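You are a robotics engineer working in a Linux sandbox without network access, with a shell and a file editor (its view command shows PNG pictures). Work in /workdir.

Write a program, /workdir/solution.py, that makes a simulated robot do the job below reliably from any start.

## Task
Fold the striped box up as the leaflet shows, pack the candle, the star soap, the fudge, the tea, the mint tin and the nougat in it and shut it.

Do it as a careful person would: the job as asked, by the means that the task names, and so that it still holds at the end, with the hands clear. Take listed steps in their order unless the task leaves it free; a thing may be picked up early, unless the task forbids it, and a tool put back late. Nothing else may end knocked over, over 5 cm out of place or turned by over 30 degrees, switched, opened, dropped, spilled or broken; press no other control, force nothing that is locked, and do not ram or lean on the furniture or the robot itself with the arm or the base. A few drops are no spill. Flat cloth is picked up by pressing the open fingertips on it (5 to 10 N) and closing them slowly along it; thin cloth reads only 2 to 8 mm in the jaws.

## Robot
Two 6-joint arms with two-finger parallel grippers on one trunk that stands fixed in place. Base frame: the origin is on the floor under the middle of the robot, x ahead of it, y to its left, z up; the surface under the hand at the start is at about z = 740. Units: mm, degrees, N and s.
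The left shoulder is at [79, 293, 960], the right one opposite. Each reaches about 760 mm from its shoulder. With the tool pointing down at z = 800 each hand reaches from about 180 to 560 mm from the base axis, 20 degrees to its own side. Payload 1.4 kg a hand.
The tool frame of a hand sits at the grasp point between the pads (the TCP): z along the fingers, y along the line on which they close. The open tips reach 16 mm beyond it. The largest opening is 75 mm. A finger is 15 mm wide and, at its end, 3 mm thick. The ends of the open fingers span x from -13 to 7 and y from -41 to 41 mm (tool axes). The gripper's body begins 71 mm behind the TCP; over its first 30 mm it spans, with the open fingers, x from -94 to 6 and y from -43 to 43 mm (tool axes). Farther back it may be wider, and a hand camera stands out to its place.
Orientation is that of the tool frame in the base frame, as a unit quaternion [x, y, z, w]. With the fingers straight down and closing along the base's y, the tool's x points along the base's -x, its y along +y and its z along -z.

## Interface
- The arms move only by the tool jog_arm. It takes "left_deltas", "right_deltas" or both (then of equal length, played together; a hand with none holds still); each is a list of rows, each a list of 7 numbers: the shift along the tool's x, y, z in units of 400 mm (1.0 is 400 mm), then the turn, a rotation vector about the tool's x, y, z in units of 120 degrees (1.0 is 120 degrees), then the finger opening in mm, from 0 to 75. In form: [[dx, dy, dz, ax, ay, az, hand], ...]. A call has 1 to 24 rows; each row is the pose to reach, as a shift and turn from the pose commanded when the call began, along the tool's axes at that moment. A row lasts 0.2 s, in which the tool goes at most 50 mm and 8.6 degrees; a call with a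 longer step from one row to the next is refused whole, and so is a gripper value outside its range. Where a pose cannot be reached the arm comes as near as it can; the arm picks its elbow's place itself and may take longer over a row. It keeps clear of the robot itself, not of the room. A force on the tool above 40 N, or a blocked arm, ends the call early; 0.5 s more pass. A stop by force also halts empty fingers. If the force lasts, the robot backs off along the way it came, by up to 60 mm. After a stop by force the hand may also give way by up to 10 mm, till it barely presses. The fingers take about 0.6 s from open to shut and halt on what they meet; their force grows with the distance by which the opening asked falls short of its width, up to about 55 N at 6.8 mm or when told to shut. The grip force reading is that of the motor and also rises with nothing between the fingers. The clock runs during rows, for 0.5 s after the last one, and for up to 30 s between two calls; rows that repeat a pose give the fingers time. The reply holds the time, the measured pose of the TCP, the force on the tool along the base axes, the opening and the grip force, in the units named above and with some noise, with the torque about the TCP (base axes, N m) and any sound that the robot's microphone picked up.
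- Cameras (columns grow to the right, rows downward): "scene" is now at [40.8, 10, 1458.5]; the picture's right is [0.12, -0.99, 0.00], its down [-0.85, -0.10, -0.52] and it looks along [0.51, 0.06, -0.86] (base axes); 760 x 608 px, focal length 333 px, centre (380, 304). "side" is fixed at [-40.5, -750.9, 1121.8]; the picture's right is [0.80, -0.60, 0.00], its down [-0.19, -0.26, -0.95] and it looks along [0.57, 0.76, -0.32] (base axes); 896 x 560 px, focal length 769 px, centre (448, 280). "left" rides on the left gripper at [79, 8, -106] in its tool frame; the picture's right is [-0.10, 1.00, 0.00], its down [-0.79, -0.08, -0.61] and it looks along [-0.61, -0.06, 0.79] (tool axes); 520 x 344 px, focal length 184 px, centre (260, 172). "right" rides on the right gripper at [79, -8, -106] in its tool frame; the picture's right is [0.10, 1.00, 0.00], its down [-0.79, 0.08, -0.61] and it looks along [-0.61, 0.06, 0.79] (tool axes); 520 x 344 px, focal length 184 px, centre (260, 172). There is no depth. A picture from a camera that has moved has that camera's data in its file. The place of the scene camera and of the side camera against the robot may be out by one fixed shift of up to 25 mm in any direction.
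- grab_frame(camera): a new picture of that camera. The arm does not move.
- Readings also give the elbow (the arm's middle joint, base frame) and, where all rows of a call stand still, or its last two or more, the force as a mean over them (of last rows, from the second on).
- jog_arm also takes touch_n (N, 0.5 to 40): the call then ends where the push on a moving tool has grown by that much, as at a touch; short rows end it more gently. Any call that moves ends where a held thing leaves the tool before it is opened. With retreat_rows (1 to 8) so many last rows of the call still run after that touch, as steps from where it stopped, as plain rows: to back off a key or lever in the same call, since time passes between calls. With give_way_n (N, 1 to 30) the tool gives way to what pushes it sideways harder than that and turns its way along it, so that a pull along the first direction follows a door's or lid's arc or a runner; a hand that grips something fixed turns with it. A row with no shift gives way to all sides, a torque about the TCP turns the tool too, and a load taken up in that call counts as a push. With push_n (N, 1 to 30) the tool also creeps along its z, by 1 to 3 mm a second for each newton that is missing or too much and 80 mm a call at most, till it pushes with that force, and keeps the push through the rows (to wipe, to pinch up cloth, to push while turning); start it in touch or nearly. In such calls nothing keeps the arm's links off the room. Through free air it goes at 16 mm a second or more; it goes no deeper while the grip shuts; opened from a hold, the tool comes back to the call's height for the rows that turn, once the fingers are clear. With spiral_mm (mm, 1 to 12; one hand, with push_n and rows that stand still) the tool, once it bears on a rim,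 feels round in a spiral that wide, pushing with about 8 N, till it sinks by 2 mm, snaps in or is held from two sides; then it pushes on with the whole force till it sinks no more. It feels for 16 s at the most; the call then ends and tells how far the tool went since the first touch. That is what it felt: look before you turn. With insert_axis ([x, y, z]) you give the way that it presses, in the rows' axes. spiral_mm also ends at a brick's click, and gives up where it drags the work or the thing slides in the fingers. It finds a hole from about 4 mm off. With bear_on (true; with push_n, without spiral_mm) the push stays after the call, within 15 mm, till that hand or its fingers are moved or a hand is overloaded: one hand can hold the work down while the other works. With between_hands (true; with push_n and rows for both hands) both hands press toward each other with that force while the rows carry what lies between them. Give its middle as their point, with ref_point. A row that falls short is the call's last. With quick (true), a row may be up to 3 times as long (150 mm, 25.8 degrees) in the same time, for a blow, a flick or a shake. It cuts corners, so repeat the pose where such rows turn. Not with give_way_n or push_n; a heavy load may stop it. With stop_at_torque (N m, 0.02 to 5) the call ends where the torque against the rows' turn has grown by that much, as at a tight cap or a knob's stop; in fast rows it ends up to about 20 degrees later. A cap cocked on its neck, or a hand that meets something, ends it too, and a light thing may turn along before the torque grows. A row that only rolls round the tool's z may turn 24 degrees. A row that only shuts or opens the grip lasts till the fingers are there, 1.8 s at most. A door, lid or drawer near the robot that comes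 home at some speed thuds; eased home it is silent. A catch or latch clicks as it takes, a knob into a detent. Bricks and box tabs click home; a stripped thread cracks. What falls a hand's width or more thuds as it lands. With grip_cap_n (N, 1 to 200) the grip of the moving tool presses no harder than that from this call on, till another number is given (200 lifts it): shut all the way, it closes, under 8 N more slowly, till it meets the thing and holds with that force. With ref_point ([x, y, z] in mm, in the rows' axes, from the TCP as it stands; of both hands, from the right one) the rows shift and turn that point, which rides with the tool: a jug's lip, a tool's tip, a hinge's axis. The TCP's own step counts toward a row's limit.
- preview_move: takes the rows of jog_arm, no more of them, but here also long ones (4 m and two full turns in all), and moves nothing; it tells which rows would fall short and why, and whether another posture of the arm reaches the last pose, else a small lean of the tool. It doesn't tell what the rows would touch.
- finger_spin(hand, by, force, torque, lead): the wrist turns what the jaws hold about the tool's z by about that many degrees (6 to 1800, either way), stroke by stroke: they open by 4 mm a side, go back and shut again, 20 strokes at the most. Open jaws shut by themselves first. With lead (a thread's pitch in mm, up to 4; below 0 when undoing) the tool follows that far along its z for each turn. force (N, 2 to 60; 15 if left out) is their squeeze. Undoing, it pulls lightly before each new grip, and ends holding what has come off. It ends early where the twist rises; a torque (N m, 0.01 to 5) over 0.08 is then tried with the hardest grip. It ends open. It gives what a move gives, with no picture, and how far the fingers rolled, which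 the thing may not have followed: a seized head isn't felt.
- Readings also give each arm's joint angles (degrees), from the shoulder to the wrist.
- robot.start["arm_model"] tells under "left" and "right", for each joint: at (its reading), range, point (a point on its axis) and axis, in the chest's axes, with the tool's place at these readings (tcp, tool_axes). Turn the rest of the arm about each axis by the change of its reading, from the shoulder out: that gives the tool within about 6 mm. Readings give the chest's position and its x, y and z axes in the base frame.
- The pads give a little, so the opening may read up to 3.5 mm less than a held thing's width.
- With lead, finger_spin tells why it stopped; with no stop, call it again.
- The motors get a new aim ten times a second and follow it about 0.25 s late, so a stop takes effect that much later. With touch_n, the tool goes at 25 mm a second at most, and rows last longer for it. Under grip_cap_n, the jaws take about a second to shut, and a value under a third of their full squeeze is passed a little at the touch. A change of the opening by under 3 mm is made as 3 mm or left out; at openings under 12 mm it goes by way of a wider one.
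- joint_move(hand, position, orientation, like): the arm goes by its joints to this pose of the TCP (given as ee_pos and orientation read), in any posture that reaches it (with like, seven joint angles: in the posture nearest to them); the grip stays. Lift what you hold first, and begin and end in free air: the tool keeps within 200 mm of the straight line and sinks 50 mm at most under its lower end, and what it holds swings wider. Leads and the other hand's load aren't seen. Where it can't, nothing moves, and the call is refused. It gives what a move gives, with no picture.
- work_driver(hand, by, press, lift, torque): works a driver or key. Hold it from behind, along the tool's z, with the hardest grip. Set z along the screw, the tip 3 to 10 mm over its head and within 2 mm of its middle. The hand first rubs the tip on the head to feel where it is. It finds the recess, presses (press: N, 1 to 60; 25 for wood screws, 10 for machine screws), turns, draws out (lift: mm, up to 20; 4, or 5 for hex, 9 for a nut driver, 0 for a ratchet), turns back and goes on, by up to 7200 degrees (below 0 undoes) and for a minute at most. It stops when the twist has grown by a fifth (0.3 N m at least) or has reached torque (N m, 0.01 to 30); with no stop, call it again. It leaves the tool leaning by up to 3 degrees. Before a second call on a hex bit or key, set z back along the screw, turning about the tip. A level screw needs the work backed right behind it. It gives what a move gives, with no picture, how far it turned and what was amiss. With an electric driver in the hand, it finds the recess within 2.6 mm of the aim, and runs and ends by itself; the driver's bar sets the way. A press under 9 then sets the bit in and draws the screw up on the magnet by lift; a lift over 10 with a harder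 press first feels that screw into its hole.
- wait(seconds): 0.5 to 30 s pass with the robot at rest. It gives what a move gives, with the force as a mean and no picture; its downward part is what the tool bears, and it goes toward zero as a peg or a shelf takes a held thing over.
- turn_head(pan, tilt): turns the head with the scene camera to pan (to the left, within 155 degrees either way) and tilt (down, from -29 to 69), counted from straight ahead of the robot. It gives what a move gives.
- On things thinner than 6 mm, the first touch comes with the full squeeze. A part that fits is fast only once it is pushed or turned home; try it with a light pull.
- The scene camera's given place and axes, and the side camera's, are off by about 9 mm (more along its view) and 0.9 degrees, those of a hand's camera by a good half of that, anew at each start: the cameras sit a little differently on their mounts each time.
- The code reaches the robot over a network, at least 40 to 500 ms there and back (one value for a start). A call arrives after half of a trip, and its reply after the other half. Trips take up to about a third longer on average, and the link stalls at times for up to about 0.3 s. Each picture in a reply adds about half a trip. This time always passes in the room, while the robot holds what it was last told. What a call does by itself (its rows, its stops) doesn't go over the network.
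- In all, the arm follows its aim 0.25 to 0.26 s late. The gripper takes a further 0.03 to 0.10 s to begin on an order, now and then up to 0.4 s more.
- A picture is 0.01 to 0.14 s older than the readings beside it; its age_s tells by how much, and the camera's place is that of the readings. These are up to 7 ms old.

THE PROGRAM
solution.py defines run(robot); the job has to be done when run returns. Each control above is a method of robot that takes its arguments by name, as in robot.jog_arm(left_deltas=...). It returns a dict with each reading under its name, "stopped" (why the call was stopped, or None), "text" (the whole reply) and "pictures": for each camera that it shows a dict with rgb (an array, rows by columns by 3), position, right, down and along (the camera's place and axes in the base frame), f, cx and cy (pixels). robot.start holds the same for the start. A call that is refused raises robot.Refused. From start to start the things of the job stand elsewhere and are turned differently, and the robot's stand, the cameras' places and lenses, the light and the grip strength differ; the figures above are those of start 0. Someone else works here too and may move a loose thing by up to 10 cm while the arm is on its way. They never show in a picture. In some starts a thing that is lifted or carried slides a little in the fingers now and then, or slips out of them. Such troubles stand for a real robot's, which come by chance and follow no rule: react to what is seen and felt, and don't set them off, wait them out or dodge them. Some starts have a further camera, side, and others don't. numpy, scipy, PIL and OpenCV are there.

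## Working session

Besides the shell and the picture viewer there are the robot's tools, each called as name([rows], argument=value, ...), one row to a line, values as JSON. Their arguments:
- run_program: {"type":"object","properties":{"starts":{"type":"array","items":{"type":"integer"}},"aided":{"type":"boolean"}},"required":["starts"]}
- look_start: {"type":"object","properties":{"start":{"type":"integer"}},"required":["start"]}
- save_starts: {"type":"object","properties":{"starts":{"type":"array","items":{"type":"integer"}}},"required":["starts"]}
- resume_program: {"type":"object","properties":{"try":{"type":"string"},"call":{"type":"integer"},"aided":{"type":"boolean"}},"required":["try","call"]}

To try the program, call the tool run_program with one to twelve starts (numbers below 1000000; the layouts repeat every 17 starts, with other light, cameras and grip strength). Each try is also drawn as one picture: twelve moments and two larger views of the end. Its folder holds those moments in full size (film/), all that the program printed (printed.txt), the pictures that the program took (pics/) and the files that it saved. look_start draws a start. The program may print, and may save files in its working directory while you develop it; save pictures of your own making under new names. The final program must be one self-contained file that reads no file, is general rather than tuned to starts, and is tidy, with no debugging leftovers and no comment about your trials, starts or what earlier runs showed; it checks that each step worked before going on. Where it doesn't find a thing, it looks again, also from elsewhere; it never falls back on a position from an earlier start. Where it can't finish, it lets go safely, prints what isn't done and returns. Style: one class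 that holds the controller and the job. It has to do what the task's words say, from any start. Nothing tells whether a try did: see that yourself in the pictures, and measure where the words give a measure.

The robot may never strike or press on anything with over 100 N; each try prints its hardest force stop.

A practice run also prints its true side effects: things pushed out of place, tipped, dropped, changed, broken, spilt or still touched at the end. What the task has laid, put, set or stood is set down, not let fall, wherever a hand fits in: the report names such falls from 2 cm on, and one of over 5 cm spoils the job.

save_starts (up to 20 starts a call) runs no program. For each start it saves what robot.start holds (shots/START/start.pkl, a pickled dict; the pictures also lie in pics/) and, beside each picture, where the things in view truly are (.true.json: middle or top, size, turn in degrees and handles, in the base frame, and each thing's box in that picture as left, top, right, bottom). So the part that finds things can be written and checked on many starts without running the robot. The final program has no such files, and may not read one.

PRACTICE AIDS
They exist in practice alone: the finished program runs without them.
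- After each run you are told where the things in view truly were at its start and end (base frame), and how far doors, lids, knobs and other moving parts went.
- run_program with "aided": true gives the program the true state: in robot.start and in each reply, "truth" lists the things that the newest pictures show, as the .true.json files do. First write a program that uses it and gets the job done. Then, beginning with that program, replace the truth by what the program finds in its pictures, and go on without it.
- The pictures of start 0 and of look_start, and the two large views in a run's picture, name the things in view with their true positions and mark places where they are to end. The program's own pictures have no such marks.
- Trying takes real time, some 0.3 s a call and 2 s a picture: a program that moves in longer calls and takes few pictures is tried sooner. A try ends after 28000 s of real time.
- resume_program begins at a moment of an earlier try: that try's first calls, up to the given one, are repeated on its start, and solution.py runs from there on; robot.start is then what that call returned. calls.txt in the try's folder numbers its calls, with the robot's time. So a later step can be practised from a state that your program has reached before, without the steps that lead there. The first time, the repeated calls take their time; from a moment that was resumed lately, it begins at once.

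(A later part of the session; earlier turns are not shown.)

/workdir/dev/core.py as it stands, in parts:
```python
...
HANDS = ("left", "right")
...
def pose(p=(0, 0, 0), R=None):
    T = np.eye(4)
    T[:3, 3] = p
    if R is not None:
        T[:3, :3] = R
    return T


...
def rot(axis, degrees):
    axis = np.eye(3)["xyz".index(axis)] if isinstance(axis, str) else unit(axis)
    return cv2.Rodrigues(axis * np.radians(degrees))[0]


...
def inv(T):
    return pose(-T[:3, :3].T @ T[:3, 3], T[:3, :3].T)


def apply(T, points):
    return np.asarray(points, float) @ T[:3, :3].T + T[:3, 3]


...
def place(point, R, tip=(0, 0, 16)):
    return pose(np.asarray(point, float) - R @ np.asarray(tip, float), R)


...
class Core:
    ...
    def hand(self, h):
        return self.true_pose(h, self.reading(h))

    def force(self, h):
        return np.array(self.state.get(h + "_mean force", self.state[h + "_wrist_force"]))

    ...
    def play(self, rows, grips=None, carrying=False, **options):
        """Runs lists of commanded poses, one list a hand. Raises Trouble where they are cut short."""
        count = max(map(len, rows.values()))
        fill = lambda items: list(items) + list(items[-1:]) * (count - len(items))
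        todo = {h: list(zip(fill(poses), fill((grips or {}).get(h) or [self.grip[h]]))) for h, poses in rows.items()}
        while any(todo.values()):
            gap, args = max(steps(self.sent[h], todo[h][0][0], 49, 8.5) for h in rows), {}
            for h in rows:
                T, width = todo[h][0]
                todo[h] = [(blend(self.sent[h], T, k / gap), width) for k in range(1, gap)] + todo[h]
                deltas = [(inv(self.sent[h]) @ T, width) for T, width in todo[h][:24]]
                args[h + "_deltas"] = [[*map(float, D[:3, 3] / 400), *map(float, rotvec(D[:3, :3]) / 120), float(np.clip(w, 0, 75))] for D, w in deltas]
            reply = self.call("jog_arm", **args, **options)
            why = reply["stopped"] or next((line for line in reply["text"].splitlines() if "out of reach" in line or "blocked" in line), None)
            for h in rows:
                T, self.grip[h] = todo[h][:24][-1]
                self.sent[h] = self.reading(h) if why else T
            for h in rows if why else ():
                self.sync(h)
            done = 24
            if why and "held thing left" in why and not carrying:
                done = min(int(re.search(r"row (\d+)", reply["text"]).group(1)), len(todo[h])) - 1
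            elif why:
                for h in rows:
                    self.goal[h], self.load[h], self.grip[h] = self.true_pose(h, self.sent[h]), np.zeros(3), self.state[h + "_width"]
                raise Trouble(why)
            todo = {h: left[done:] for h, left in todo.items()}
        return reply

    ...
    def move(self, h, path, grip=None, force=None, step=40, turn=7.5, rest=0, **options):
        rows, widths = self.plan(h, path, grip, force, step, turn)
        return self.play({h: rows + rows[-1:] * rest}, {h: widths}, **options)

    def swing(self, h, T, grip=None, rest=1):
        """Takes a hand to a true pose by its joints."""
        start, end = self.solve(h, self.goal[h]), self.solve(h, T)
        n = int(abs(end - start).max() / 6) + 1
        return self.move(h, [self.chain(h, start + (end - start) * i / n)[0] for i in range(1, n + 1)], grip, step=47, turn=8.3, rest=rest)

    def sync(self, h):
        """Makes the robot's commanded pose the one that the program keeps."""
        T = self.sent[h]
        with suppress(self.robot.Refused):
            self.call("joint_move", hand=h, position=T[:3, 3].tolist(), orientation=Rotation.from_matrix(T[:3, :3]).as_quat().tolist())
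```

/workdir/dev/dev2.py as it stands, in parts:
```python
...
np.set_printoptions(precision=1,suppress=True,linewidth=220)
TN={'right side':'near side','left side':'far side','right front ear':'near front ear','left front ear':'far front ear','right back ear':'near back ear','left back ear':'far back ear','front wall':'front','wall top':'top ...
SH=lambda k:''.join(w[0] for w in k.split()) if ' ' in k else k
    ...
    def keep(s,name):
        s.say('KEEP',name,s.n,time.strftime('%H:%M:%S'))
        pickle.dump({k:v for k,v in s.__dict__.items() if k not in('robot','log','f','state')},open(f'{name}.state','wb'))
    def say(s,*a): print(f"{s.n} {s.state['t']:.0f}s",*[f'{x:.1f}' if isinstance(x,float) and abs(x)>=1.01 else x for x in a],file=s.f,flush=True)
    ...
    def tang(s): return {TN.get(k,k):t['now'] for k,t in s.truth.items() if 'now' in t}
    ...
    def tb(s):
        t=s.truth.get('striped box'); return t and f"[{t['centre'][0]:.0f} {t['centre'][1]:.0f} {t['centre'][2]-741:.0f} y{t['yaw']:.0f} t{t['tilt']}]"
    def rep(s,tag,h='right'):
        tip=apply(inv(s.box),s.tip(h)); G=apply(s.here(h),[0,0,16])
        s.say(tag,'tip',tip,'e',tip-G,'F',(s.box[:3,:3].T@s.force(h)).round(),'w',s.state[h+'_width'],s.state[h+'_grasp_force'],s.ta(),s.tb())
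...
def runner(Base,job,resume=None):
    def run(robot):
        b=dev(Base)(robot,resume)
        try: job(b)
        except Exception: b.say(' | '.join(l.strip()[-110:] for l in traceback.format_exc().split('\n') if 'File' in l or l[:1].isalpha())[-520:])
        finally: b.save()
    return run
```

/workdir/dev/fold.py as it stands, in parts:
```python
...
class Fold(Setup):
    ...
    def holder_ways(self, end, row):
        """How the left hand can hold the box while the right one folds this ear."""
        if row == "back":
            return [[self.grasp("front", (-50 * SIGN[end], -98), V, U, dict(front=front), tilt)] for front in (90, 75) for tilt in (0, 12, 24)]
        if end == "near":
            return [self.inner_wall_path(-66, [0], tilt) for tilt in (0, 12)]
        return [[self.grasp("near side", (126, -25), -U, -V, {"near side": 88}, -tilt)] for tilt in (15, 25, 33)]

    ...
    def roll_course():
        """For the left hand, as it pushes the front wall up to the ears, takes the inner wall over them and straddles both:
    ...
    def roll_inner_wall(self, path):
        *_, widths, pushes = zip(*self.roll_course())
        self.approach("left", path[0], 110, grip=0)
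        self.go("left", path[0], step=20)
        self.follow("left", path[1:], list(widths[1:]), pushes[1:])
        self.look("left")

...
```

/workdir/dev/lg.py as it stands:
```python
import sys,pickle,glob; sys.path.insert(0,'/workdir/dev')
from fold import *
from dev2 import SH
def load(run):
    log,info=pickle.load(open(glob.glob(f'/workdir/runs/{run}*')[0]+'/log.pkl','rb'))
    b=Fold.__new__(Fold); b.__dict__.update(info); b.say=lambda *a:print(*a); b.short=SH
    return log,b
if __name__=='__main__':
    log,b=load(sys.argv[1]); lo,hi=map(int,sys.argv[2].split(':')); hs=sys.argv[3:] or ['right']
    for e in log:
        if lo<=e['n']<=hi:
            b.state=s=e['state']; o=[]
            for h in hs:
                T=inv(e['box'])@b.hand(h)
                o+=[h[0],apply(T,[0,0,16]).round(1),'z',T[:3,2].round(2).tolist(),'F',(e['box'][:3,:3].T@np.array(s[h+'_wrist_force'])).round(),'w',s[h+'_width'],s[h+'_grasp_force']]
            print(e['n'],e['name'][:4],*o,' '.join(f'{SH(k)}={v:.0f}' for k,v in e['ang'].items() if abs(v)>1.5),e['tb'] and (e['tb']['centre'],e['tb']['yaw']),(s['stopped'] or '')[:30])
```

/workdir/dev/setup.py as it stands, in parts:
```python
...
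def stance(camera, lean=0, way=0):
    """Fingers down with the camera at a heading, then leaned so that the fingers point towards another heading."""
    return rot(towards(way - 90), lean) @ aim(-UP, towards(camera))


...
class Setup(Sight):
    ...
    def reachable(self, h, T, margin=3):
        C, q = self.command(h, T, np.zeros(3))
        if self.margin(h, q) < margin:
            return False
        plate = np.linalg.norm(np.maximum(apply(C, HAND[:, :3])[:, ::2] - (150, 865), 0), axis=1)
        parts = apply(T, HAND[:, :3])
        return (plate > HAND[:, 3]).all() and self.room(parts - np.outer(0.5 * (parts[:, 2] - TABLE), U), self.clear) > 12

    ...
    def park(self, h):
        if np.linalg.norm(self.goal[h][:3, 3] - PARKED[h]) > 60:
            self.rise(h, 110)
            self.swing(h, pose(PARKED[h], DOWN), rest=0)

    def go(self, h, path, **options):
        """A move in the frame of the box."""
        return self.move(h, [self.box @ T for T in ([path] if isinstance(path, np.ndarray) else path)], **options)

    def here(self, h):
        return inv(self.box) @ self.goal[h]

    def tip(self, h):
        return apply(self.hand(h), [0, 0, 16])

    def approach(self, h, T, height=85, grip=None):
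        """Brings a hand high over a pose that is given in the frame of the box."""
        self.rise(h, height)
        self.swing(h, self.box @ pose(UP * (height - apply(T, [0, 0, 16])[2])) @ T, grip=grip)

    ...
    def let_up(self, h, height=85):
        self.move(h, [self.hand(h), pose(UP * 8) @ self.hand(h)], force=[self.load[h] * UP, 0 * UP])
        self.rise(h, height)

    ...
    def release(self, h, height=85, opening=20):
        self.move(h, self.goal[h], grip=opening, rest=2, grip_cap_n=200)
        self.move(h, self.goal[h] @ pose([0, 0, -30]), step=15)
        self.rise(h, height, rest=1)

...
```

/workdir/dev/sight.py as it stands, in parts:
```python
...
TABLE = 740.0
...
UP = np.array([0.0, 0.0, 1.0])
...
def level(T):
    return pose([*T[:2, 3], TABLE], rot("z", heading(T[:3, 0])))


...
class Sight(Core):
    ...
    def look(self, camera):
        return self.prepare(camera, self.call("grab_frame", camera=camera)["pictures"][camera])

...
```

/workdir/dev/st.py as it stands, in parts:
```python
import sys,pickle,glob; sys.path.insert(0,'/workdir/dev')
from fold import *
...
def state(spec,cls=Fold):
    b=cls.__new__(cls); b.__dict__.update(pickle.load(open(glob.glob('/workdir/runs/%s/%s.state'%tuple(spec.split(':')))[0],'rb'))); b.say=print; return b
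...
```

```bash
cd /workdir; cut -c1-200 runs/043_start12/log.txt | sed 's/nbe=.*\[/[/'; ls runs/043_start12/pics runs/043_start12/film
```

```text
356 731s bring [ 392.7 -278.9  740. ] 177.2 [ 368. -256.  740.] 207.0 74.49
359 741s pinched tip [90.7  4.1 36.1] e [-0.3  0.6  0.4] F [0. 0. 0.] w 1.4 24.9 inner=41 nfe=80 ns=90 ffe=81 fs=90 [409 -222 0 y177 t0]
364 746s   see right 0.87 129 [-3.5  6.4  1.4] -0.7
371 765s pinched tip [   2.9 -144.8   28.9] e [-0.4  0.1  1.7] F [ 1. -1.  2.] w 1.4 15.2 front=3 top=3 inner=48 nfe=80 ns=88 ffe=81 fs=90 [389 -201 0 y179 t0]
372 771s lifted tip [  1.6 -89.9  84.9] e [-1.7 -0.4 -0.9] F [ 2. -6. -4.] w 1.4 14.9 front=67 inner=26 nfe=86 ns=83 ffe=86 fs=90 [388 -201 0 y180 t0]
376 777s released tip [  14.8 -127.7  107.9] e [ 0.4 -0.7 -2.1] F [-0.  0. -1.] w 19.4 0.1 front=34 inner=38 nfe=80 ns=83 ffe=81 fs=85 [388 -201 0 y180 t0]
376 777s KEEP f 376 10:52:22
379 781s follow 0 [0. 0. 0.] tip [   9.3 -120.5   58.1] e [-0.5 -1.2  1. ] F [ 2. -3.  1.] w 0.0 45.4 front=38 top=2 inner=44 nfe=80 ns=83 ffe=81 fs=85 [388 -201 0 y180 t0]
380 783s follow 1 [-0.1  1.  -0.8] tip [   9.6 -106.5   65.1] e [-0.2 -0.3  0.7] F [ 3. -4.  1.] w 0.0 45.3 front=50 top=2 inner=46 nfe=82 ns=82 ffe=83 fs=85 [388 -201 0 y180 t0]
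381 784s follow 2 [-0.2  1.8 -1.6] tip [   8.8 -100.6   66.4] e [0.3 0.9 1.3] F [ 2. -4.  0.] w 19.8 0.0 front=62 top=3 inner=51 nfe=84 ns=82 ffe=85 fs=85 [388 -201 0 y180 t0]
382 786s follow 3 [-0.3  2.3 -2.7] tip [  8.1 -94.8  65.5] e [0.6 1.5 1.3] F [ 0. -1.  1.] w 40.0 0.0 front=74 top=4 inner=55 nfe=87 ns=82 ffe=87 fs=85 [388 -201 0 y180 t0]
383 787s follow 4 [-0.5  2.3 -3.8] tip [  8.4 -85.5  64.3] e [0.7 2.3 0. ] F [ 4. -5.  1.] w 45.7 0.0 front=83 top=5 inner=59 nfe=88 ns=82 ffe=88 fs=85 [388 -201 0 y180 t0]
384 788s follow 5 [-0.5  1.8 -4.1] tip [  8.6 -77.9  63.6] e [ 0.3  2.2 -0.1] F [ 3. -5.  2.] w 45.7 0.0 front=89 top=6 inner=62 nfe=89 ns=82 ffe=89 fs=85 [388 -201 0 y180 t0]
385 789s follow 6 [-0.5  1.  -4.6] tip [  9.  -75.8  60.8] e [0.2 2.1 0.6] F [ 3. -4.  2.] w 45.7 0.0 front=90 top=8 inner=71 nfe=90 ns=82 ffe=90 fs=85 [388 -201 0 y180 t0]
386 790s follow 7 [-0.5  0.1 -4.8] tip [  9.2 -75.6  56.6] e [-0.3  1.2  0.3] F [ 3. -4.  4.] w 45.7 0.1 front=90 top=10 inner=86 nfe=90 ns=82 ffe=90 fs=85 [388 -201 0 y180 t0]
387 791s follow 8 [-0.5 -0.6 -4.8] tip [  8.9 -73.7  54.2] e [-1.1  0.9  1.9] F [ 3. -5.  8.] w 41.8 0.0 front=91 top=10 inner=95 nfe=91 ns=83 ffe=91 fs=85 [388 -201 0 y180 t0]
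388 792s follow 9 [-0.4 -0.6 -5.4] tip [  9.3 -71.3  51.9] e [-0.7  1.3  5.2] F [ 1. -0. 11.] w 35.6 0.1 front=91 top=11 inner=100 nfe=91 ns=83 ffe=91 fs=85 [388 -201 0 y180 t0]
389 793s follow 10 [-0.7 -0.5 -7.1] tip [  8.3 -68.5  46.4] e [-1.7  3.   5.2] F [ 1. -0. 12.] w 31.0 0.2 front=90 top=16 inner=106 nfe=91 ns=84 ffe=91 fs=85 [388 -201 0 y180 t0]
390 795s follow 11 [-0.8 -0.6 -8.4] tip [  6.6 -62.4  37.6] e [-3.4  8.1  1.4] F [1. 0. 9.] w 24.8 0.4 front=90 top=20 inner=113 nfe=90 ns=85 ffe=90 fs=85 [388 -201 0 y180 t0]
391 797s    # ['stopped in row 1 (left hand): the held thing left the tool; the commanded pose is now the measured one']
393 799s follow 12 [-0.2 -1.7 -7.5] tip [  7.  -65.7  29.5] e [-3.   4.3 -2.4] F [ 3. -2.  5.] w 18.7 1.9 front=90 top=34 inner=121 nfe=90 ns=87 ffe=90 fs=85 [388 -201 0 y180 t0]
394 800s    # ['stopped in row 1 (left hand): the held thing left the tool; the commanded pose is now the measured one']
396 802s follow 13 [ 0.5 -2.6 -5.1] tip [ 10.1 -79.6  24.3] e [ 0.1 -8.5 -4.9] F [ 4. -5.  2.] w 14.0 2.2 front=90 top=38 inner=127 nfe=90 ns=88 ffe=90 fs=85 [384 -187 0 y179 t0]
397 802s KEEP g 397 10:52:59
399 805s squeezed tip [ 10.7 -76.8  27.2] e [ 0.7 -5.8 -2. ] F [ 0. -0. -0.] w 5.4 31.0 front=90 top=53 inner=126 nfe=90 ns=88 ffe=90 fs=85 [384 -191 1 y179 t1]
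402 808s squeezed tip [ 10.3 -76.8  27.4] e [ 0.3 -5.7 -1.8] F [ 1. -2.  0.] w 5.0 58.7 front=90 top=53 inner=127 nfe=90 ns=88 ffe=90 fs=85 [384 -191 1 y179 t1]
runs/043_start12/film:
00_0s.png
01_27s.png
02_73s.png
03_110s.png
04_154s.png
05_205s.png
06_284s.png
07_355s.png
08_442s.png
09_548s.png
10_751s.png
11_808s.png

runs/043_start12/pics:
410_right.json
410_right.png
445_left.json
445_left.png
447_left.json
447_left.png
449_left.json
449_left.png
450_scene.json
450_scene.png
```

View /workdir/runs/043_start12/film.png

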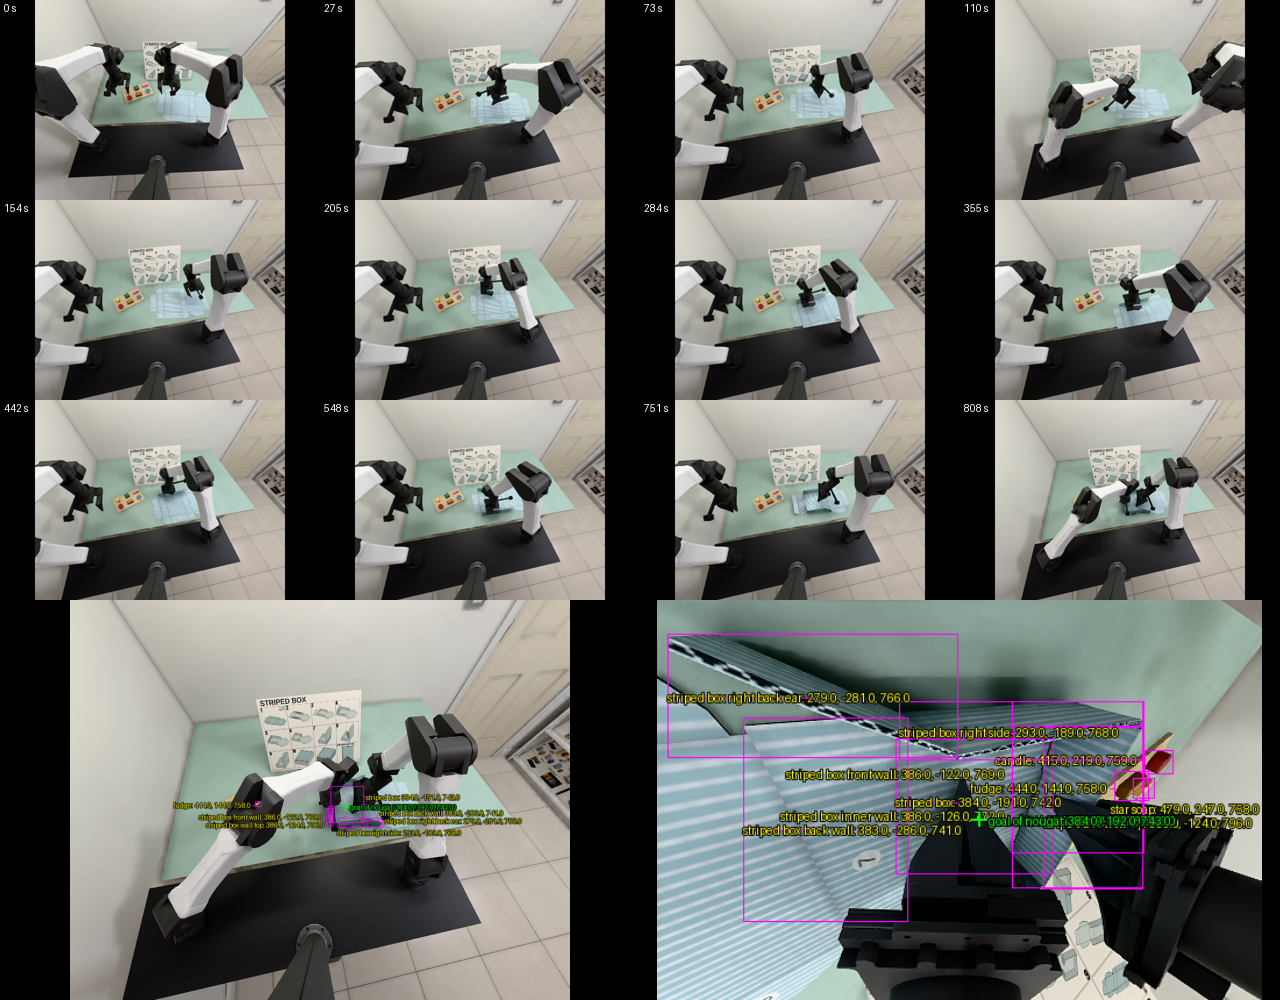

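```bash
cd /workdir; cat > solution.py <<'EOF_S'
import sys; sys.path.insert(0,'/workdir/dev')
from dev2 import *
from fold import *
def job(b):
    b.box=level(pose([0,12,0])@b.box)
    b.goal['left']=b.hand('left')
    b.move('left',b.goal['left'],grip=0,rest=5,grip_cap_n=20); b.rep('squeezed','left')
    b.move('left',b.goal['left'],grip=13,rest=3,grip_cap_n=200)
    v=apply(b.here('left'),[0,0,16])[1]
    T=place([58,v,22],rot('y',24)@stance(0))
    b.go('left',T,step=8,rest=2); b.rep('slid','left')
    b.go('left',T,grip=0,rest=4,grip_cap_n=10); b.rep('squeezed','left')
    b.let_up('right',90)
    v=apply(inv(b.box),b.tip('left'))[1]
    P=place([-60,v+1,56],stance(90,12,0))
    b.say(b.reachable('right',b.box@P))
    b.approach('right',P,90,grip=0)
    b.go('right',pose(UP*5)@P,rest=2); b.look('right'); b.keep('h')
    for f in (5,10,15,20,25,30):
        b.go('right',P,force=-UP*f,rest=3); b.look('right'); b.rep(f'press {f}')
    b.go('right',pose(UP*15)@P,rest=2)
    b.release('left',90,30); b.look('right'); b.rep('released')
run=runner(Fold,job,'043_start12:g')
EOF_S
```

```text
(no output)
```

resume_program(try="043_start12", call=397, aided=true)

```text
start 12: the program ran to its end; ended at 839 s after 26 calls; force stops 0; side effects: treats front is still touched; treats inner is still touched; picture: runs/044_start12/film.png
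truly, at the start (base frame, mm): striped box middle [349.0, -190.0, 741.0], turned 172.0 degrees; candle middle [415.0, 219.0, 759.0], turned 26.0 degrees; striped box inside top [349.0, -192.0, 742.0], turned 172.0 degrees; star soap middle [479.0, 247.0, 758.0], turned 13.0 degrees; fudge middle [444.0, 144.0, 758.0], turned 109.0 degrees; tea middle [509.0, 170.0, 759.0], turned 28.0 degrees; mint tin middle [474.0, 70.0, 758.0], turned 10.0 degrees; nougat middle [539.0, 96.0, 758.0], turned 116.0 degrees; striped box front wall middle [363.0, -96.0, 741.0], turned to -0.0 degrees (shut 90.0, open 0.0); striped box wall top middle [367.0, -68.0, 741.0], turned to -0.0 degrees (shut 90.0, open 0.0); striped box inner wall middle [371.0, -40.0, 741.0], turned to -0.0 degrees (shut 90.0, open 0.0); striped box right front ear middle [248.0, -78.0, 741.0], turned to -0.0 degrees (shut 90.0, open 0.0); striped box right side middle [233.0, -173.0, 741.0], turned to -0.0 degrees (shut 90.0, open 0.0); treats board middle [477.0, 157.0, 744.0], turned 22.0 degrees; striped box left front ear middle [479.0, -112.0, 741.0], turned to -0.0 degrees (shut 90.0, open 0.0); striped box left side middle [465.0, -207.0, 741.0], turned to -0.0 degrees (shut 90.0, open 0.0)
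truly, at the end (base frame, mm): striped box middle [328.0, -172.0, 776.0], turned -180.0 degrees; striped box inside top [328.0, -173.0, 777.0], turned -180.0 degrees; star soap middle [479.0, 247.0, 758.0], turned 13.0 degrees; fudge middle [444.0, 144.0, 758.0], turned 109.0 degrees; tea middle [509.0, 170.0, 759.0], turned 28.0 degrees; mint tin middle [474.0, 70.0, 758.0], turned 10.0 degrees; nougat middle [539.0, 96.0, 758.0], turned 116.0 degrees; striped box inner wall middle [327.0, -125.0, 819.0], turned to 104.7 degrees (shut 90.0, open 0.0); striped box front wall middle [327.0, -106.0, 813.0], turned to 88.0 degrees (shut 90.0, open 0.0); striped box wall top middle [327.0, -111.0, 840.0], turned to 39.8 degrees (shut 90.0, open 0.0); striped box right front ear middle [264.0, -110.0, 813.0], turned to 89.5 degrees (shut 90.0, open 0.0); striped box left front ear middle [390.0, -109.0, 813.0], turned to 89.5 degrees (shut 90.0, open 0.0); striped box left side middle [419.0, -175.0, 802.0], turned to 88.3 degrees (shut 90.0, open 0.0); striped box right side middle [236.0, -177.0, 802.0], turned to 88.2 degrees (shut 90.0, open 0.0); striped box back wall middle [328.0, -267.0, 762.0], turned to 1.4 degrees (shut 90.0, open 0.0); striped box left back ear middle [430.0, -267.0, 787.0], turned to -21.5 degrees (shut 90.0, open 0.0)
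truly, parts that move: striped box front wall turns from 90 (shut) to 0 (open) degrees: -0 at the start, -0 to 90.6 on the way, 88 at the end; striped box wall top turns from 90 (shut) to 0 (open) degrees: -0 at the start, -0.5 to 54.6 on the way, 39.8 at the end; striped box inner wall turns from 90 (shut) to 0 (open) degrees: -0 at the start, -0 to 127.2 on the way, 104.7 at the end; striped box right front ear turns from 90 (shut) to 0 (open) degrees: -0 at the start, -0 to 90.9 on the way, 89.5 at the end; striped box right side turns from 90 (shut) to 0 (open) degrees: -0 at the start, -0 to 89.7 on the way, 88.2 at the end; striped box left front ear turns from 90 (shut) to 0 (open) degrees: -0 at the start, -0 to 90.9 on the way, 89.5 at the end; striped box left side turns from 90 (shut) to 0 (open) degrees: -0 at the start, -0 to 89.5 on the way, 88.3 at the end; striped box right back ear turns from 90 (shut) to 0 (open) degrees: -25.5 at the start, -25.5 to -25.4 on the way, -25.4 at the end
```

```bash
cd /workdir; cut -c1-200 runs/044_start12/log.txt | sed 's/nbe=.*\[/[/'
```

```text
398 805s squeezed tip [  9.3 -67.8  24.8] e [-0.7 -0.1  0.2] F [ 1. -0.  1.] w 5.8 19.4 front=90 top=53 inner=126 nfe=90 ns=88 ffe=90 fs=88 [384 -189 0 y179 t0]
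400 810s slid tip [ 56.6 -67.1  22. ] e [-1.4  0.6 -0. ] F [-3.  5.  0.] w 13.0 1.1 front=90 top=45 inner=126 nfe=90 ns=88 ffe=90 fs=88 [347 -185 0 y-176 t0]
401 812s squeezed tip [ 57.3 -67.3  21.7] e [-0.7  0.4 -0.3] F [-1.  2.  0.] w 5.8 8.7 front=90 top=54 inner=126 nfe=90 ns=88 ffe=90 fs=88 [342 -189 0 y-180 t0]
403 814s True
406 821s KEEP h 406 10:58:09
408 823s press 5 tip [-64.9 -77.9  88.5] e [ -4.9 -11.6  32.5] F [1. 1. 1.] w 0.0 40.1 front=90 top=54 inner=125 nfe=90 ns=88 ffe=90 fs=88 [341 -189 0 y-180 t0]
410 825s press 10 tip [-65.  -80.3  83.6] e [ -5.  -14.   27.6] F [-1.  0.  0.] w 0.0 39.8 front=90 top=55 inner=125 nfe=90 ns=88 ffe=90 fs=88 [341 -189 0 y-180 t0]
412 826s press 15 tip [-64.3 -82.8  80.1] e [ -4.3 -16.5  24.1] F [3. 2. 0.] w 0.0 39.9 front=90 top=55 inner=125 nfe=90 ns=88 ffe=90 fs=88 [341 -189 0 y-180 t0]
414 828s press 20 tip [-65.8 -86.1  76.5] e [ -5.8 -19.8  20.5] F [-1. -1.  1.] w 0.0 40.0 front=90 top=55 inner=125 nfe=90 ns=88 ffe=90 fs=88 [341 -189 0 y-180 t0]
416 830s press 25 tip [-66.8 -88.5  71.3] e [ -6.8 -22.2  15.3] F [-1. -1. -0.] w 0.0 39.6 front=90 top=55 inner=125 nfe=90 ns=88 ffe=90 fs=88 [341 -189 0 y-180 t0]
418 832s press 30 tip [-67.4 -91.1  68.5] e [ -7.4 -24.8  12.5] F [-1. -0.  0.] w 0.0 40.2 front=90 top=55 inner=125 nfe=90 ns=88 ffe=90 fs=88 [341 -189 0 y-180 t0]
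422 838s    # ['left hand out of reach, approached as far as the arm can: row 2 (row 2: the arm would meet the other arm; short by 17.0 mm and 0.0 degrees)']
423 839s Traceback (most recent call last): | File "/workdir/dev/dev2.py", line 41, in run | File "solution.py", line 22, in job | File "/workdir/dev/setup.py", line 121, in release | File "/workdir/d
```

```bash
cd /workdir/dev; python3 lg.py 043_start12 389:396 right | cut -c1-90; grep -n "" ../runs/043_start12/calls.txt | tail -14 | head -9
```

```text
389 jog_ r [41.1 16.4  0.6] z [-0.0, -0.52, -0.85] F [-2. -1. 19.] w 0.0 39.9 front=90 top
390 jog_ r [41.1 16.4  0.6] z [-0.0, -0.52, -0.85] F [-0.  0. 19.] w 0.0 39.3 front=90 top
391 jog_ r [41.9 12.3  4.5] z [0.0, -0.54, -0.84] F [0. 0. 2.] w 0.0 39.6 front=90 top=32 
392 join r [41.6 13.9  3.6] z [-0.0, -0.53, -0.84] F [ 1. -1.  3.] w 0.0 39.9 front=90 top
393 jog_ r [41.6 13.8  3.6] z [-0.0, -0.53, -0.84] F [ 1. -1.  3.] w 0.0 40.0 front=90 top
394 jog_ r [41.8 13.4  4. ] z [-0.0, -0.54, -0.84] F [0. 0. 0.] w 0.0 39.5 front=90 top=37
395 join r [41.7 13.4  4. ] z [-0.0, -0.54, -0.84] F [0. 0. 1.] w 0.0 39.7 front=90 top=37
396 jog_ r [41.7 13.4  4. ] z [-0.0, -0.54, -0.84] F [1. 0. 1.] w 0.0 40.4 front=90 top=38
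389:389 793.3 s jog_arm
390:390 794.8 s jog_arm
391:391 796.7 s jog_arm
392:392 797.7 s joint_move
393:393 798.6 s jog_arm
394:394 800.5 s jog_arm
395:395 801.5 s joint_move
396:396 802.4 s jog_arm
397:397 802.6 s grab_frame
```

```bash
cd /workdir; python3 - <<'EOF_PY'
s=open('dev/core.py').read()
s=s.replace('''            for h in rows if why else ():
                self.sync(h)
''','''            for h in HANDS if why else ():
                self.sync(h)
''')
open('dev/core.py','w').write(s)
EOF_PY
cat > solution.py <<'EOF_S'
import sys; sys.path.insert(0,'/workdir/dev')
from dev2 import *
from fold import *
def job(b):
    path=[place([52, -69.5 - out, up], rot("y", 22) @ stance(0, lean, 90), (0, -width / 2 - 1.5, 16)) for (out, up), lean, width, _ in b.roll_course()]
    b.roll_inner_wall(path); b.rep('right')
    b.goal['left']=b.hand('left')
    b.move('left',b.goal['left'],grip=0,rest=5,grip_cap_n=10); b.rep('squeezed','left')
    b.let_up('right',90)
    v=apply(inv(b.box),b.tip('left'))[1]
    P=place([-60,v+1,56],stance(90,12,0))
    b.approach('right',P,90,grip=0)
    b.go('right',pose(UP*5)@P,rest=2); b.look('right'); b.keep('h')
    for f in (5,10,15,20,25,30):
        b.go('right',P,force=-UP*f,rest=3); b.look('right'); b.rep(f'press {f}')
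    b.let_up('right',120); b.park('right')
    b.release('left',90,50); b.look('left'); b.rep('released')
run=runner(Fold,job,'043_start12:f')
EOF_S
```

```text
(no output)
```

resume_program(try="043_start12", call=376, aided=true)

```text
start 12: the program ran to its end; ended at 799 s after 17 calls; force stops 0; side effects: treats is still touched; treats front is still touched; treats inner is still touched; picture: runs/045_start12/film.png
truly, at the start (base frame, mm): striped box middle [349.0, -190.0, 741.0], turned 172.0 degrees; candle middle [415.0, 219.0, 759.0], turned 26.0 degrees; striped box inside top [349.0, -192.0, 742.0], turned 172.0 degrees; star soap middle [479.0, 247.0, 758.0], turned 13.0 degrees; fudge middle [444.0, 144.0, 758.0], turned 109.0 degrees; tea middle [509.0, 170.0, 759.0], turned 28.0 degrees; mint tin middle [474.0, 70.0, 758.0], turned 10.0 degrees; nougat middle [539.0, 96.0, 758.0], turned 116.0 degrees; striped box front wall middle [363.0, -96.0, 741.0], turned to -0.0 degrees (shut 90.0, open 0.0); striped box wall top middle [367.0, -68.0, 741.0], turned to -0.0 degrees (shut 90.0, open 0.0); striped box inner wall middle [371.0, -40.0, 741.0], turned to -0.0 degrees (shut 90.0, open 0.0); striped box right front ear middle [248.0, -78.0, 741.0], turned to -0.0 degrees (shut 90.0, open 0.0); striped box right side middle [233.0, -173.0, 741.0], turned to -0.0 degrees (shut 90.0, open 0.0); treats board middle [477.0, 157.0, 744.0], turned 22.0 degrees; striped box left front ear middle [479.0, -112.0, 741.0], turned to -0.0 degrees (shut 90.0, open 0.0); striped box left side middle [465.0, -207.0, 741.0], turned to -0.0 degrees (shut 90.0, open 0.0)
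truly, at the end (base frame, mm): striped box middle [388.0, -201.0, 741.0], turned 180.0 degrees; candle middle [415.0, 219.0, 759.0], turned 26.0 degrees; striped box inside top [388.0, -202.0, 742.0], turned 180.0 degrees; star soap middle [479.0, 247.0, 758.0], turned 13.0 degrees; fudge middle [444.0, 144.0, 758.0], turned 109.0 degrees; tea middle [509.0, 170.0, 759.0], turned 28.0 degrees; mint tin middle [474.0, 70.0, 758.0], turned 10.0 degrees; nougat middle [539.0, 96.0, 758.0], turned 116.0 degrees; striped box right front ear middle [325.0, -134.0, 768.0], turned to 89.6 degrees (shut 90.0, open 0.0); striped box right side middle [296.0, -201.0, 767.0], turned to 87.1 degrees (shut 90.0, open 0.0); striped box wall top middle [388.0, -133.0, 795.0], turned to 34.5 degrees (shut 90.0, open 0.0); striped box inner wall middle [388.0, -145.0, 774.0], turned to 120.0 degrees (shut 90.0, open 0.0); striped box front wall middle [388.0, -132.0, 767.0], turned to 89.8 degrees (shut 90.0, open 0.0); striped box back wall middle [388.0, -297.0, 741.0], turned to 0.1 degrees (shut 90.0, open 0.0); striped box right back ear middle [284.0, -293.0, 766.0], turned to -25.4 degrees (shut 90.0, open 0.0); striped box left front ear middle [451.0, -134.0, 768.0], turned to 89.6 degrees (shut 90.0, open 0.0)
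truly, parts that move: striped box front wall turns from 90 (shut) to 0 (open) degrees: -0 at the start, -0 to 90.6 on the way, 89.8 at the end; striped box wall top turns from 90 (shut) to 0 (open) degrees: -0 at the start, -0.5 to 35.1 on the way, 34.5 at the end; striped box inner wall turns from 90 (shut) to 0 (open) degrees: -0 at the start, -0 to 120 on the way, 120 at the end; striped box right front ear turns from 90 (shut) to 0 (open) degrees: -0 at the start, -0 to 91.2 on the way, 89.6 at the end; striped box right side turns from 90 (shut) to 0 (open) degrees: -0 at the start, -0 to 89.7 on the way, 87.1 at the end; striped box left front ear turns from 90 (shut) to 0 (open) degrees: -0 at the start, -0 to 91.2 on the way, 89.6 at the end; striped box left side turns from 90 (shut) to 0 (open) degrees: -0 at the start, -0 to 89.5 on the way, 87.1 at the end; striped box right back ear turns from 90 (shut) to 0 (open) degrees: -25.5 at the start, -25.5 to -25.4 on the way, -25.4 at the end
```

```bash
cd /workdir; cut -c1-200 runs/045_start12/log.txt | sed 's/nbe=.*\[/[/' | tail -n +9
```

```text
387 792s follow 8 [-1.  -0.2 -5.3] tip [ 51.6 -74.1  55.3] e [-0.4  0.5  3. ] F [ 2. -3.  9.] w 41.8 0.1 front=91 top=11 inner=95 nfe=91 ns=83 ffe=91 fs=83 [388 -201 0 y180 t0]
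388 793s follow 9 [-1.2 -0.  -6.4] tip [ 50.8 -72.7  52.3] e [-1.2 -0.1  5.5] F [ 3. -5. 13.] w 35.6 0.1 front=91 top=12 inner=101 nfe=91 ns=84 ffe=91 fs=84 [388 -201 0 y180 t0]
389 794s follow 10 [-1.4  0.4 -8.5] tip [ 48.8 -65.4  44.8] e [-3.2  6.1  3.6] F [ 1.  0. 10.] w 30.6 0.1 front=90 top=16 inner=108 nfe=91 ns=84 ffe=91 fs=84 [388 -201 0 y180 t0]
390 795s follow 11 [-1.1 -0.3 -8.9] tip [ 48.4 -62.1  38. ] e [-3.6  8.4  1.8] F [ 2. -2. 10.] w 24.8 1.4 front=90 top=21 inner=112 nfe=90 ns=85 ffe=90 fs=85 [388 -201 0 y180 t0]
391 797s    # ['stopped in row 1 (left hand): the held thing left the tool; the commanded pose is now the measured one']
393 799s Traceback (most recent call last): | File "/workdir/dev/dev2.py", line 41, in run | File "solution.py", line 6, in job | File "/workdir/dev/fold.py", line 182, in roll_inner_wall | File "/wor
```

```bash
cd /workdir; tail -1 runs/045_start12/log.txt | cut -c200-; cd dev; python3 lg.py 045_start12 390:393 right | cut -c1-80; python3 - <<'EOF_PY'
import pickle
log,_=pickle.load(open('/workdir/runs/045_start12/log.pkl','rb'))
print([e['state']['stopped'] for e in log[-3:]], log[-1]['state'].keys())
EOF_PY
```

```text
rkdir/dev/fold.py", line 19, in follow | File "/workdir/dev/setup.py", line 66, in go | File "/workdir/dev/core.py", line 232, in move | File "/workdir/dev/core.py", line 200, in play | KeyError: 'right'
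390 jog_ r [41.  16.7  0.7] z [-0.0, -0.52, -0.85] F [-2. -1. 20.] w 0.0 39.9 fr
391 jog_ r [41.9 12.9  4.2] z [0.0, -0.54, -0.84] F [1. 0. 2.] w 0.0 39.8 front=
392 join r [41.7 14.   3.5] z [-0.0, -0.53, -0.84] F [1. 0. 3.] w 0.0 40.0 front
393 join r [41.6 16.9  0.5] z [0.0, -0.52, -0.85] F [ 1. -1. 16.] w 0.0 40.1 fro
['stopped in row 1 (left hand): the held thing left the tool; the commanded pose is now the measured one', None, None] dict_keys(['stopped', 't', 'left_ee_pos', 'left_orientation', 'left_wrist_force', 'left_torque', 'left_width', 'left_grasp_force', 'left_joint angles', 'left_elbow', 'right_ee_pos', 'right_orientation', 'right_wrist_force', 'right_torque', 'right_width', 'right_grasp_force', 'right_joint angles', 'right_elbow', 'chest position', 'chest axes', 'head pan, tilt', 'stops so far'])
```

```bash
cd /workdir; sed -i 's/done = min(int(re.search(r"row (\\d+)", reply\["text"\]).group(1)), len(todo\[h\])) - 1/done = min(int(re.search(r"row (\\d+)", reply["text"]).group(1)), *map(len, todo.values())) - 1/' dev/core.py; grep -n "done = " dev/core.py
```

```text
198:            done = 24
200:                done = min(int(re.search(r"row (\d+)", reply["text"]).group(1)), *map(len, todo.values())) - 1
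```

resume_program(try="043_start12", call=376, aided=true)

```text
start 12: the program ran to its end; ended at 835 s after 45 calls; force stops 0; side effects: none; picture: runs/046_start12/film.png
truly, at the start (base frame, mm): striped box middle [349.0, -190.0, 741.0], turned 172.0 degrees; candle middle [415.0, 219.0, 759.0], turned 26.0 degrees; striped box inside top [349.0, -192.0, 742.0], turned 172.0 degrees; star soap middle [479.0, 247.0, 758.0], turned 13.0 degrees; fudge middle [444.0, 144.0, 758.0], turned 109.0 degrees; tea middle [509.0, 170.0, 759.0], turned 28.0 degrees; mint tin middle [474.0, 70.0, 758.0], turned 10.0 degrees; nougat middle [539.0, 96.0, 758.0], turned 116.0 degrees; striped box front wall middle [363.0, -96.0, 741.0], turned to -0.0 degrees (shut 90.0, open 0.0); striped box wall top middle [367.0, -68.0, 741.0], turned to -0.0 degrees (shut 90.0, open 0.0); striped box inner wall middle [371.0, -40.0, 741.0], turned to -0.0 degrees (shut 90.0, open 0.0); striped box right front ear middle [248.0, -78.0, 741.0], turned to -0.0 degrees (shut 90.0, open 0.0); striped box right side middle [233.0, -173.0, 741.0], turned to -0.0 degrees (shut 90.0, open 0.0); treats board middle [477.0, 157.0, 744.0], turned 22.0 degrees; striped box left front ear middle [479.0, -112.0, 741.0], turned to -0.0 degrees (shut 90.0, open 0.0); striped box left side middle [465.0, -207.0, 741.0], turned to -0.0 degrees (shut 90.0, open 0.0)
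truly, at the end (base frame, mm): striped box middle [376.0, -192.0, 741.0], turned -179.0 degrees; candle middle [415.0, 219.0, 759.0], turned 26.0 degrees; striped box inside top [376.0, -193.0, 742.0], turned -179.0 degrees; star soap middle [479.0, 247.0, 758.0], turned 13.0 degrees; fudge middle [444.0, 144.0, 758.0], turned 109.0 degrees; tea middle [509.0, 170.0, 759.0], turned 28.0 degrees; mint tin middle [474.0, 70.0, 758.0], turned 10.0 degrees; nougat middle [539.0, 96.0, 758.0], turned 116.0 degrees; striped box right front ear middle [312.0, -125.0, 768.0], turned to 86.7 degrees (shut 90.0, open 0.0); striped box inner wall middle [374.0, -114.0, 796.0], turned to 74.4 degrees (shut 90.0, open 0.0); striped box wall top middle [374.0, -90.0, 784.0], turned to 32.0 degrees (shut 90.0, open 0.0); striped box right side middle [284.0, -194.0, 767.0], turned to 88.3 degrees (shut 90.0, open 0.0); striped box front wall middle [374.0, -106.0, 762.0], turned to 51.8 degrees (shut 90.0, open 0.0); striped box left front ear middle [437.0, -122.0, 768.0], turned to 86.7 degrees (shut 90.0, open 0.0); striped box right back ear middle [274.0, -287.0, 766.0], turned to -25.4 degrees (shut 90.0, open 0.0); striped box left side middle [468.0, -190.0, 767.0], turned to 88.4 degrees (shut 90.0, open 0.0)
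truly, parts that move: striped box front wall turns from 90 (shut) to 0 (open) degrees: -0 at the start, -0 to 90.6 on the way, 51.8 at the end; striped box wall top turns from 90 (shut) to 0 (open) degrees: -0 at the start, -0 to 56.9 on the way, 32 at the end; striped box inner wall turns from 90 (shut) to 0 (open) degrees: -0 at the start, -0 to 126.5 on the way, 74.4 at the end; striped box right front ear turns from 90 (shut) to 0 (open) degrees: -0 at the start, -0 to 91.2 on the way, 86.7 at the end; striped box right side turns from 90 (shut) to 0 (open) degrees: -0 at the start, -0 to 88.4 on the way, 88.3 at the end; striped box left front ear turns from 90 (shut) to 0 (open) degrees: -0 at the start, -0 to 91.2 on the way, 86.7 at the end; striped box left side turns from 90 (shut) to 0 (open) degrees: -0 at the start, -0 to 88.4 on the way, 88.4 at the end; striped box back wall turns from 90 (shut) to 0 (open) degrees: 0.2 at the start, -1.1 to 0.2 on the way, -1.1 at the end
```

```bash
cd /workdir; cut -c1-200 runs/046_start12/log.txt | sed 's/nbe=.*\[/[/' | tail -n +13
```

```text
391 797s    # ['stopped in row 1 (left hand): the held thing left the tool; the commanded pose is now the measured one']
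392 798s    # ['stopped (left hand): the held thing left the tool; the commanded pose is now the measured one']
394 800s follow 12 [-0.5 -1.5 -7.8] tip [ 49.  -64.9  30. ] e [-3.   5.1 -1.9] F [-0.  4.  4.] w 18.7 1.0 front=90 top=32 inner=122 nfe=90 ns=87 ffe=90 fs=85 [388 -201 0 y180 t0]
395 801s follow 13 [ 0.3 -2.5 -5.4] tip [ 49.8 -67.1  27.5] e [-2.2  4.  -1.7] F [-1.  2.  3.] w 14.0 0.8 front=90 top=38 inner=126 nfe=90 ns=88 ffe=90 fs=85 [388 -201 0 y180 t0]
396 801s right tip [42.1 16.6  0.7] e [ 2.1  1.6 -2.9] F [ 1. -1. 17.] w 0.0 39.8 front=90 top=38 inner=126 nfe=90 ns=88 ffe=90 fs=85 [388 -201 0 y180 t0]
397 804s squeezed tip [ 48.4 -68.4  27.2] e [-1.5 -1.3 -0.3] F [-0.  1.  1.] w 5.8 14.3 front=90 top=52 inner=126 nfe=90 ns=88 ffe=90 fs=85 [388 -201 0 y180 t0]
402 813s KEEP h 402 11:03:29
404 815s press 5 tip [-61.1 -69.1  56.2] e [-1.1 -1.3  0.2] F [-4. -3. 10.] w 0.0 40.0 front=90 top=55 inner=125 nfe=90 ns=88 ffe=90 fs=88 [388 -201 1 y180 t1]
406 817s press 10 tip [-61.  -69.4  54.9] e [-1.  -1.6 -1.1] F [-4. -2. 15.] w 0.0 40.1 front=90 top=55 inner=125 nfe=90 ns=88 ffe=90 fs=88 [388 -201 1 y180 t1]
408 819s press 15 tip [-61.6 -69.2  54.3] e [-1.6 -1.4 -1.7] F [-3. -2. 18.] w 0.0 40.3 front=90 top=55 inner=124 nfe=90 ns=88 ffe=90 fs=88 [388 -201 1 y179 t1]
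410 821s press 20 tip [-61.3 -68.8  53.8] e [-1.3 -1.  -2.2] F [-3. -2. 21.] w 0.0 40.2 front=90 top=55 inner=124 nfe=90 ns=88 ffe=90 fs=88 [388 -201 1 y179 t1]
412 823s press 25 tip [-60.1 -68.9  52.3] e [-0.1 -1.  -3.7] F [-1. -1. 25.] w 0.0 39.9 front=90 top=56 inner=124 nfe=90 ns=88 ffe=90 fs=88 [388 -201 1 y179 t1]
414 824s press 30 tip [-59.2 -68.4  51.3] e [ 0.8 -0.6 -4.7] F [-0. -1. 28.] w 0.0 39.6 front=90 top=56 inner=124 nfe=90 ns=88 ffe=90 fs=88 [388 -201 1 y179 t1]
421 834s released tip [116.3 316.1 220. ] e [-1.2 -1.8 -4. ] F [-1.  1.  0.] w 0.0 40.4 front=52 top=32 inner=74 nfe=87 ns=88 ffe=87 fs=88 [376 -192 0 y-179 t0]
```

```bash
cd /workdir; ls runs | head -20 | tr '\n' ' '; for r in runs/00[1-4]*; do echo; echo $r; ls $r/pics | grep png | tr '\n' ' '; done; python3 -c "
import cv2
for n in 'abcd': print(n,cv2.imread(f'/workdir/v/{n}.png').shape)"; cat start0/pics/000_scene.json | head -c 300; python3 -c "
import json
t=json.load(open('/workdir/shots/12/pics/000_scene.true.json'))
t=t if isinstance(t,list) else t.get('things',t)
for x in t:
    if any(k in x['name'] for k in ('top','inner','front wall')): print(x)"
```

```text
002_start3 003_start8 004_start12 005_start8 006_start12 007_start12 008_start12 009_start12 010_start12 011_start12 012_start12 013_start11 013_start12 013_start9 014_start12 015_start12 016_start12 017_start12 018_start12 019_start12 
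runs/002_start3
000_left.png 000_right.png 000_scene.png 000_side.png 
runs/003_start8
000_left.png 000_right.png 000_scene.png 000_side.png 002_scene.png 006_right.png 
runs/004_start12
000_left.png 000_right.png 000_scene.png 000_side.png 002_scene.png 003_side.png 005_right.png 008_right.png 010_right.png 012_right.png 015_right.png 018_right.png 020_right.png 022_right.png 025_right.png 027_right.png 030_right.png 034_right.png 036_right.png 042_left.png 043_side.png 044_right.png 046_left.png 047_side.png 048_right.png 051_left.png 052_side.png 053_right.png 055_left.png 056_side.png 057_right.png 060_left.png 061_side.png 062_right.png 064_left.png 065_side.png 066_right.png a (552, 1728, 3)
b (894, 1352, 3)
c (1200, 1650, 3)
d (1050, 1680, 3)
{"position": [40.8, 10.0, 1458.5], "right": [0.115, -0.9934, 0.0], "down": [-0.8505, -0.0984, -0.5167], "along": [0.5133, 0.0594, -0.8562], "f": 333.1, "cx": 380.0, "cy": 304.0, "age_s": 0.029}{'name': 'striped box front wall', 'centre': [363.0, -96.0, 741.0], 'moves': 'turns', 'axis': [0.99, -0.15, 0.0], 'pivot': [359.0, -122.0, 741.0], 'now': -0.0, 'shut_open': [90.0, 0.0], 'box': [392, 284, 416, 347]}
{'name': 'striped box wall top', 'centre': [367.0, -68.0, 741.0], 'moves': 'turns', 'axis': [0.99, -0.15, 0.0], 'pivot': [367.0, -70.0, 741.0], 'now': -0.0, 'shut_open': [90.0, 0.0], 'box': [391, 284, 398, 344]}
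{'name': 'striped box inner wall', 'centre': [371.0, -40.0, 741.0], 'handles': [[374.0, -22.0, 741.0]], 'moves': 'turns', 'axis': [0.99, -0.15, 0.0], 'pivot': [368.0, -65.0, 741.0], 'now': -0.0, 'shut_open': [90.0, 0.0], 'box': [371, 284, 396, 343]}
```

```bash
cd /workdir; cat > solution.py <<'EOF_S'
import sys; sys.path.insert(0,'/workdir/dev')
from dev2 import *
from fold import *
def job(b):
    P=pose(-UP*5)@b.here('right')
    def rep(tag):
        b.look('right'); t=b.tang(); b.say(tag,apply(inv(b.box),b.tip('right')),b.force('right').round(),'L',b.force('left').round(),b.state['left_width'],b.state['left_grasp_force'],[t[k] for k in('front','top','inner','near side','far side')],b.tb())
    b.go('right',P,force=-UP*15,rest=2); rep('15')
    b.move('left',b.goal['left'],grip=9,rest=3,grip_cap_n=200); rep('opened')
    b.go('right',P,force=-UP*30,rest=2); rep('30')
    b.go('right',P,force=-UP*38,rest=15); rep('38')
    b.move('left',b.goal['left'],grip=0,rest=5,grip_cap_n=8); rep('sq8')
    b.move('left',b.goal['left'],grip=0,rest=5,grip_cap_n=40); rep('sq40')
    b.move('left',b.goal['left'],grip=14,rest=3,grip_cap_n=200); rep('opened')
    b.move('left',b.goal['left'],grip=0,rest=5,grip_cap_n=8); rep('sq8')
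    b.let_up('right',120)
    for x,y,z in (560,-100,230),(560,-200,230):
        T=pose([x,y,TABLE+z],aim([cos(20),0,-sin(20)*0+0.0],[0,0,1]))
        b.swing('right',pose([x,y,TABLE+z-60],rot('y',-5)@aim([1,0,0],[0,0,1])),grip=75) if b.reachable('right',pose([x,y,TABLE+z-60],rot('y',-5)@aim([1,0,0],[0,0,1]))) else b.say('no'); break
run=runner(Fold,job,'046_start12:h')
EOF_S
sed -i '/for x,y,z in/,/b.swing/d' solution.py
```

```text
(no output)
```

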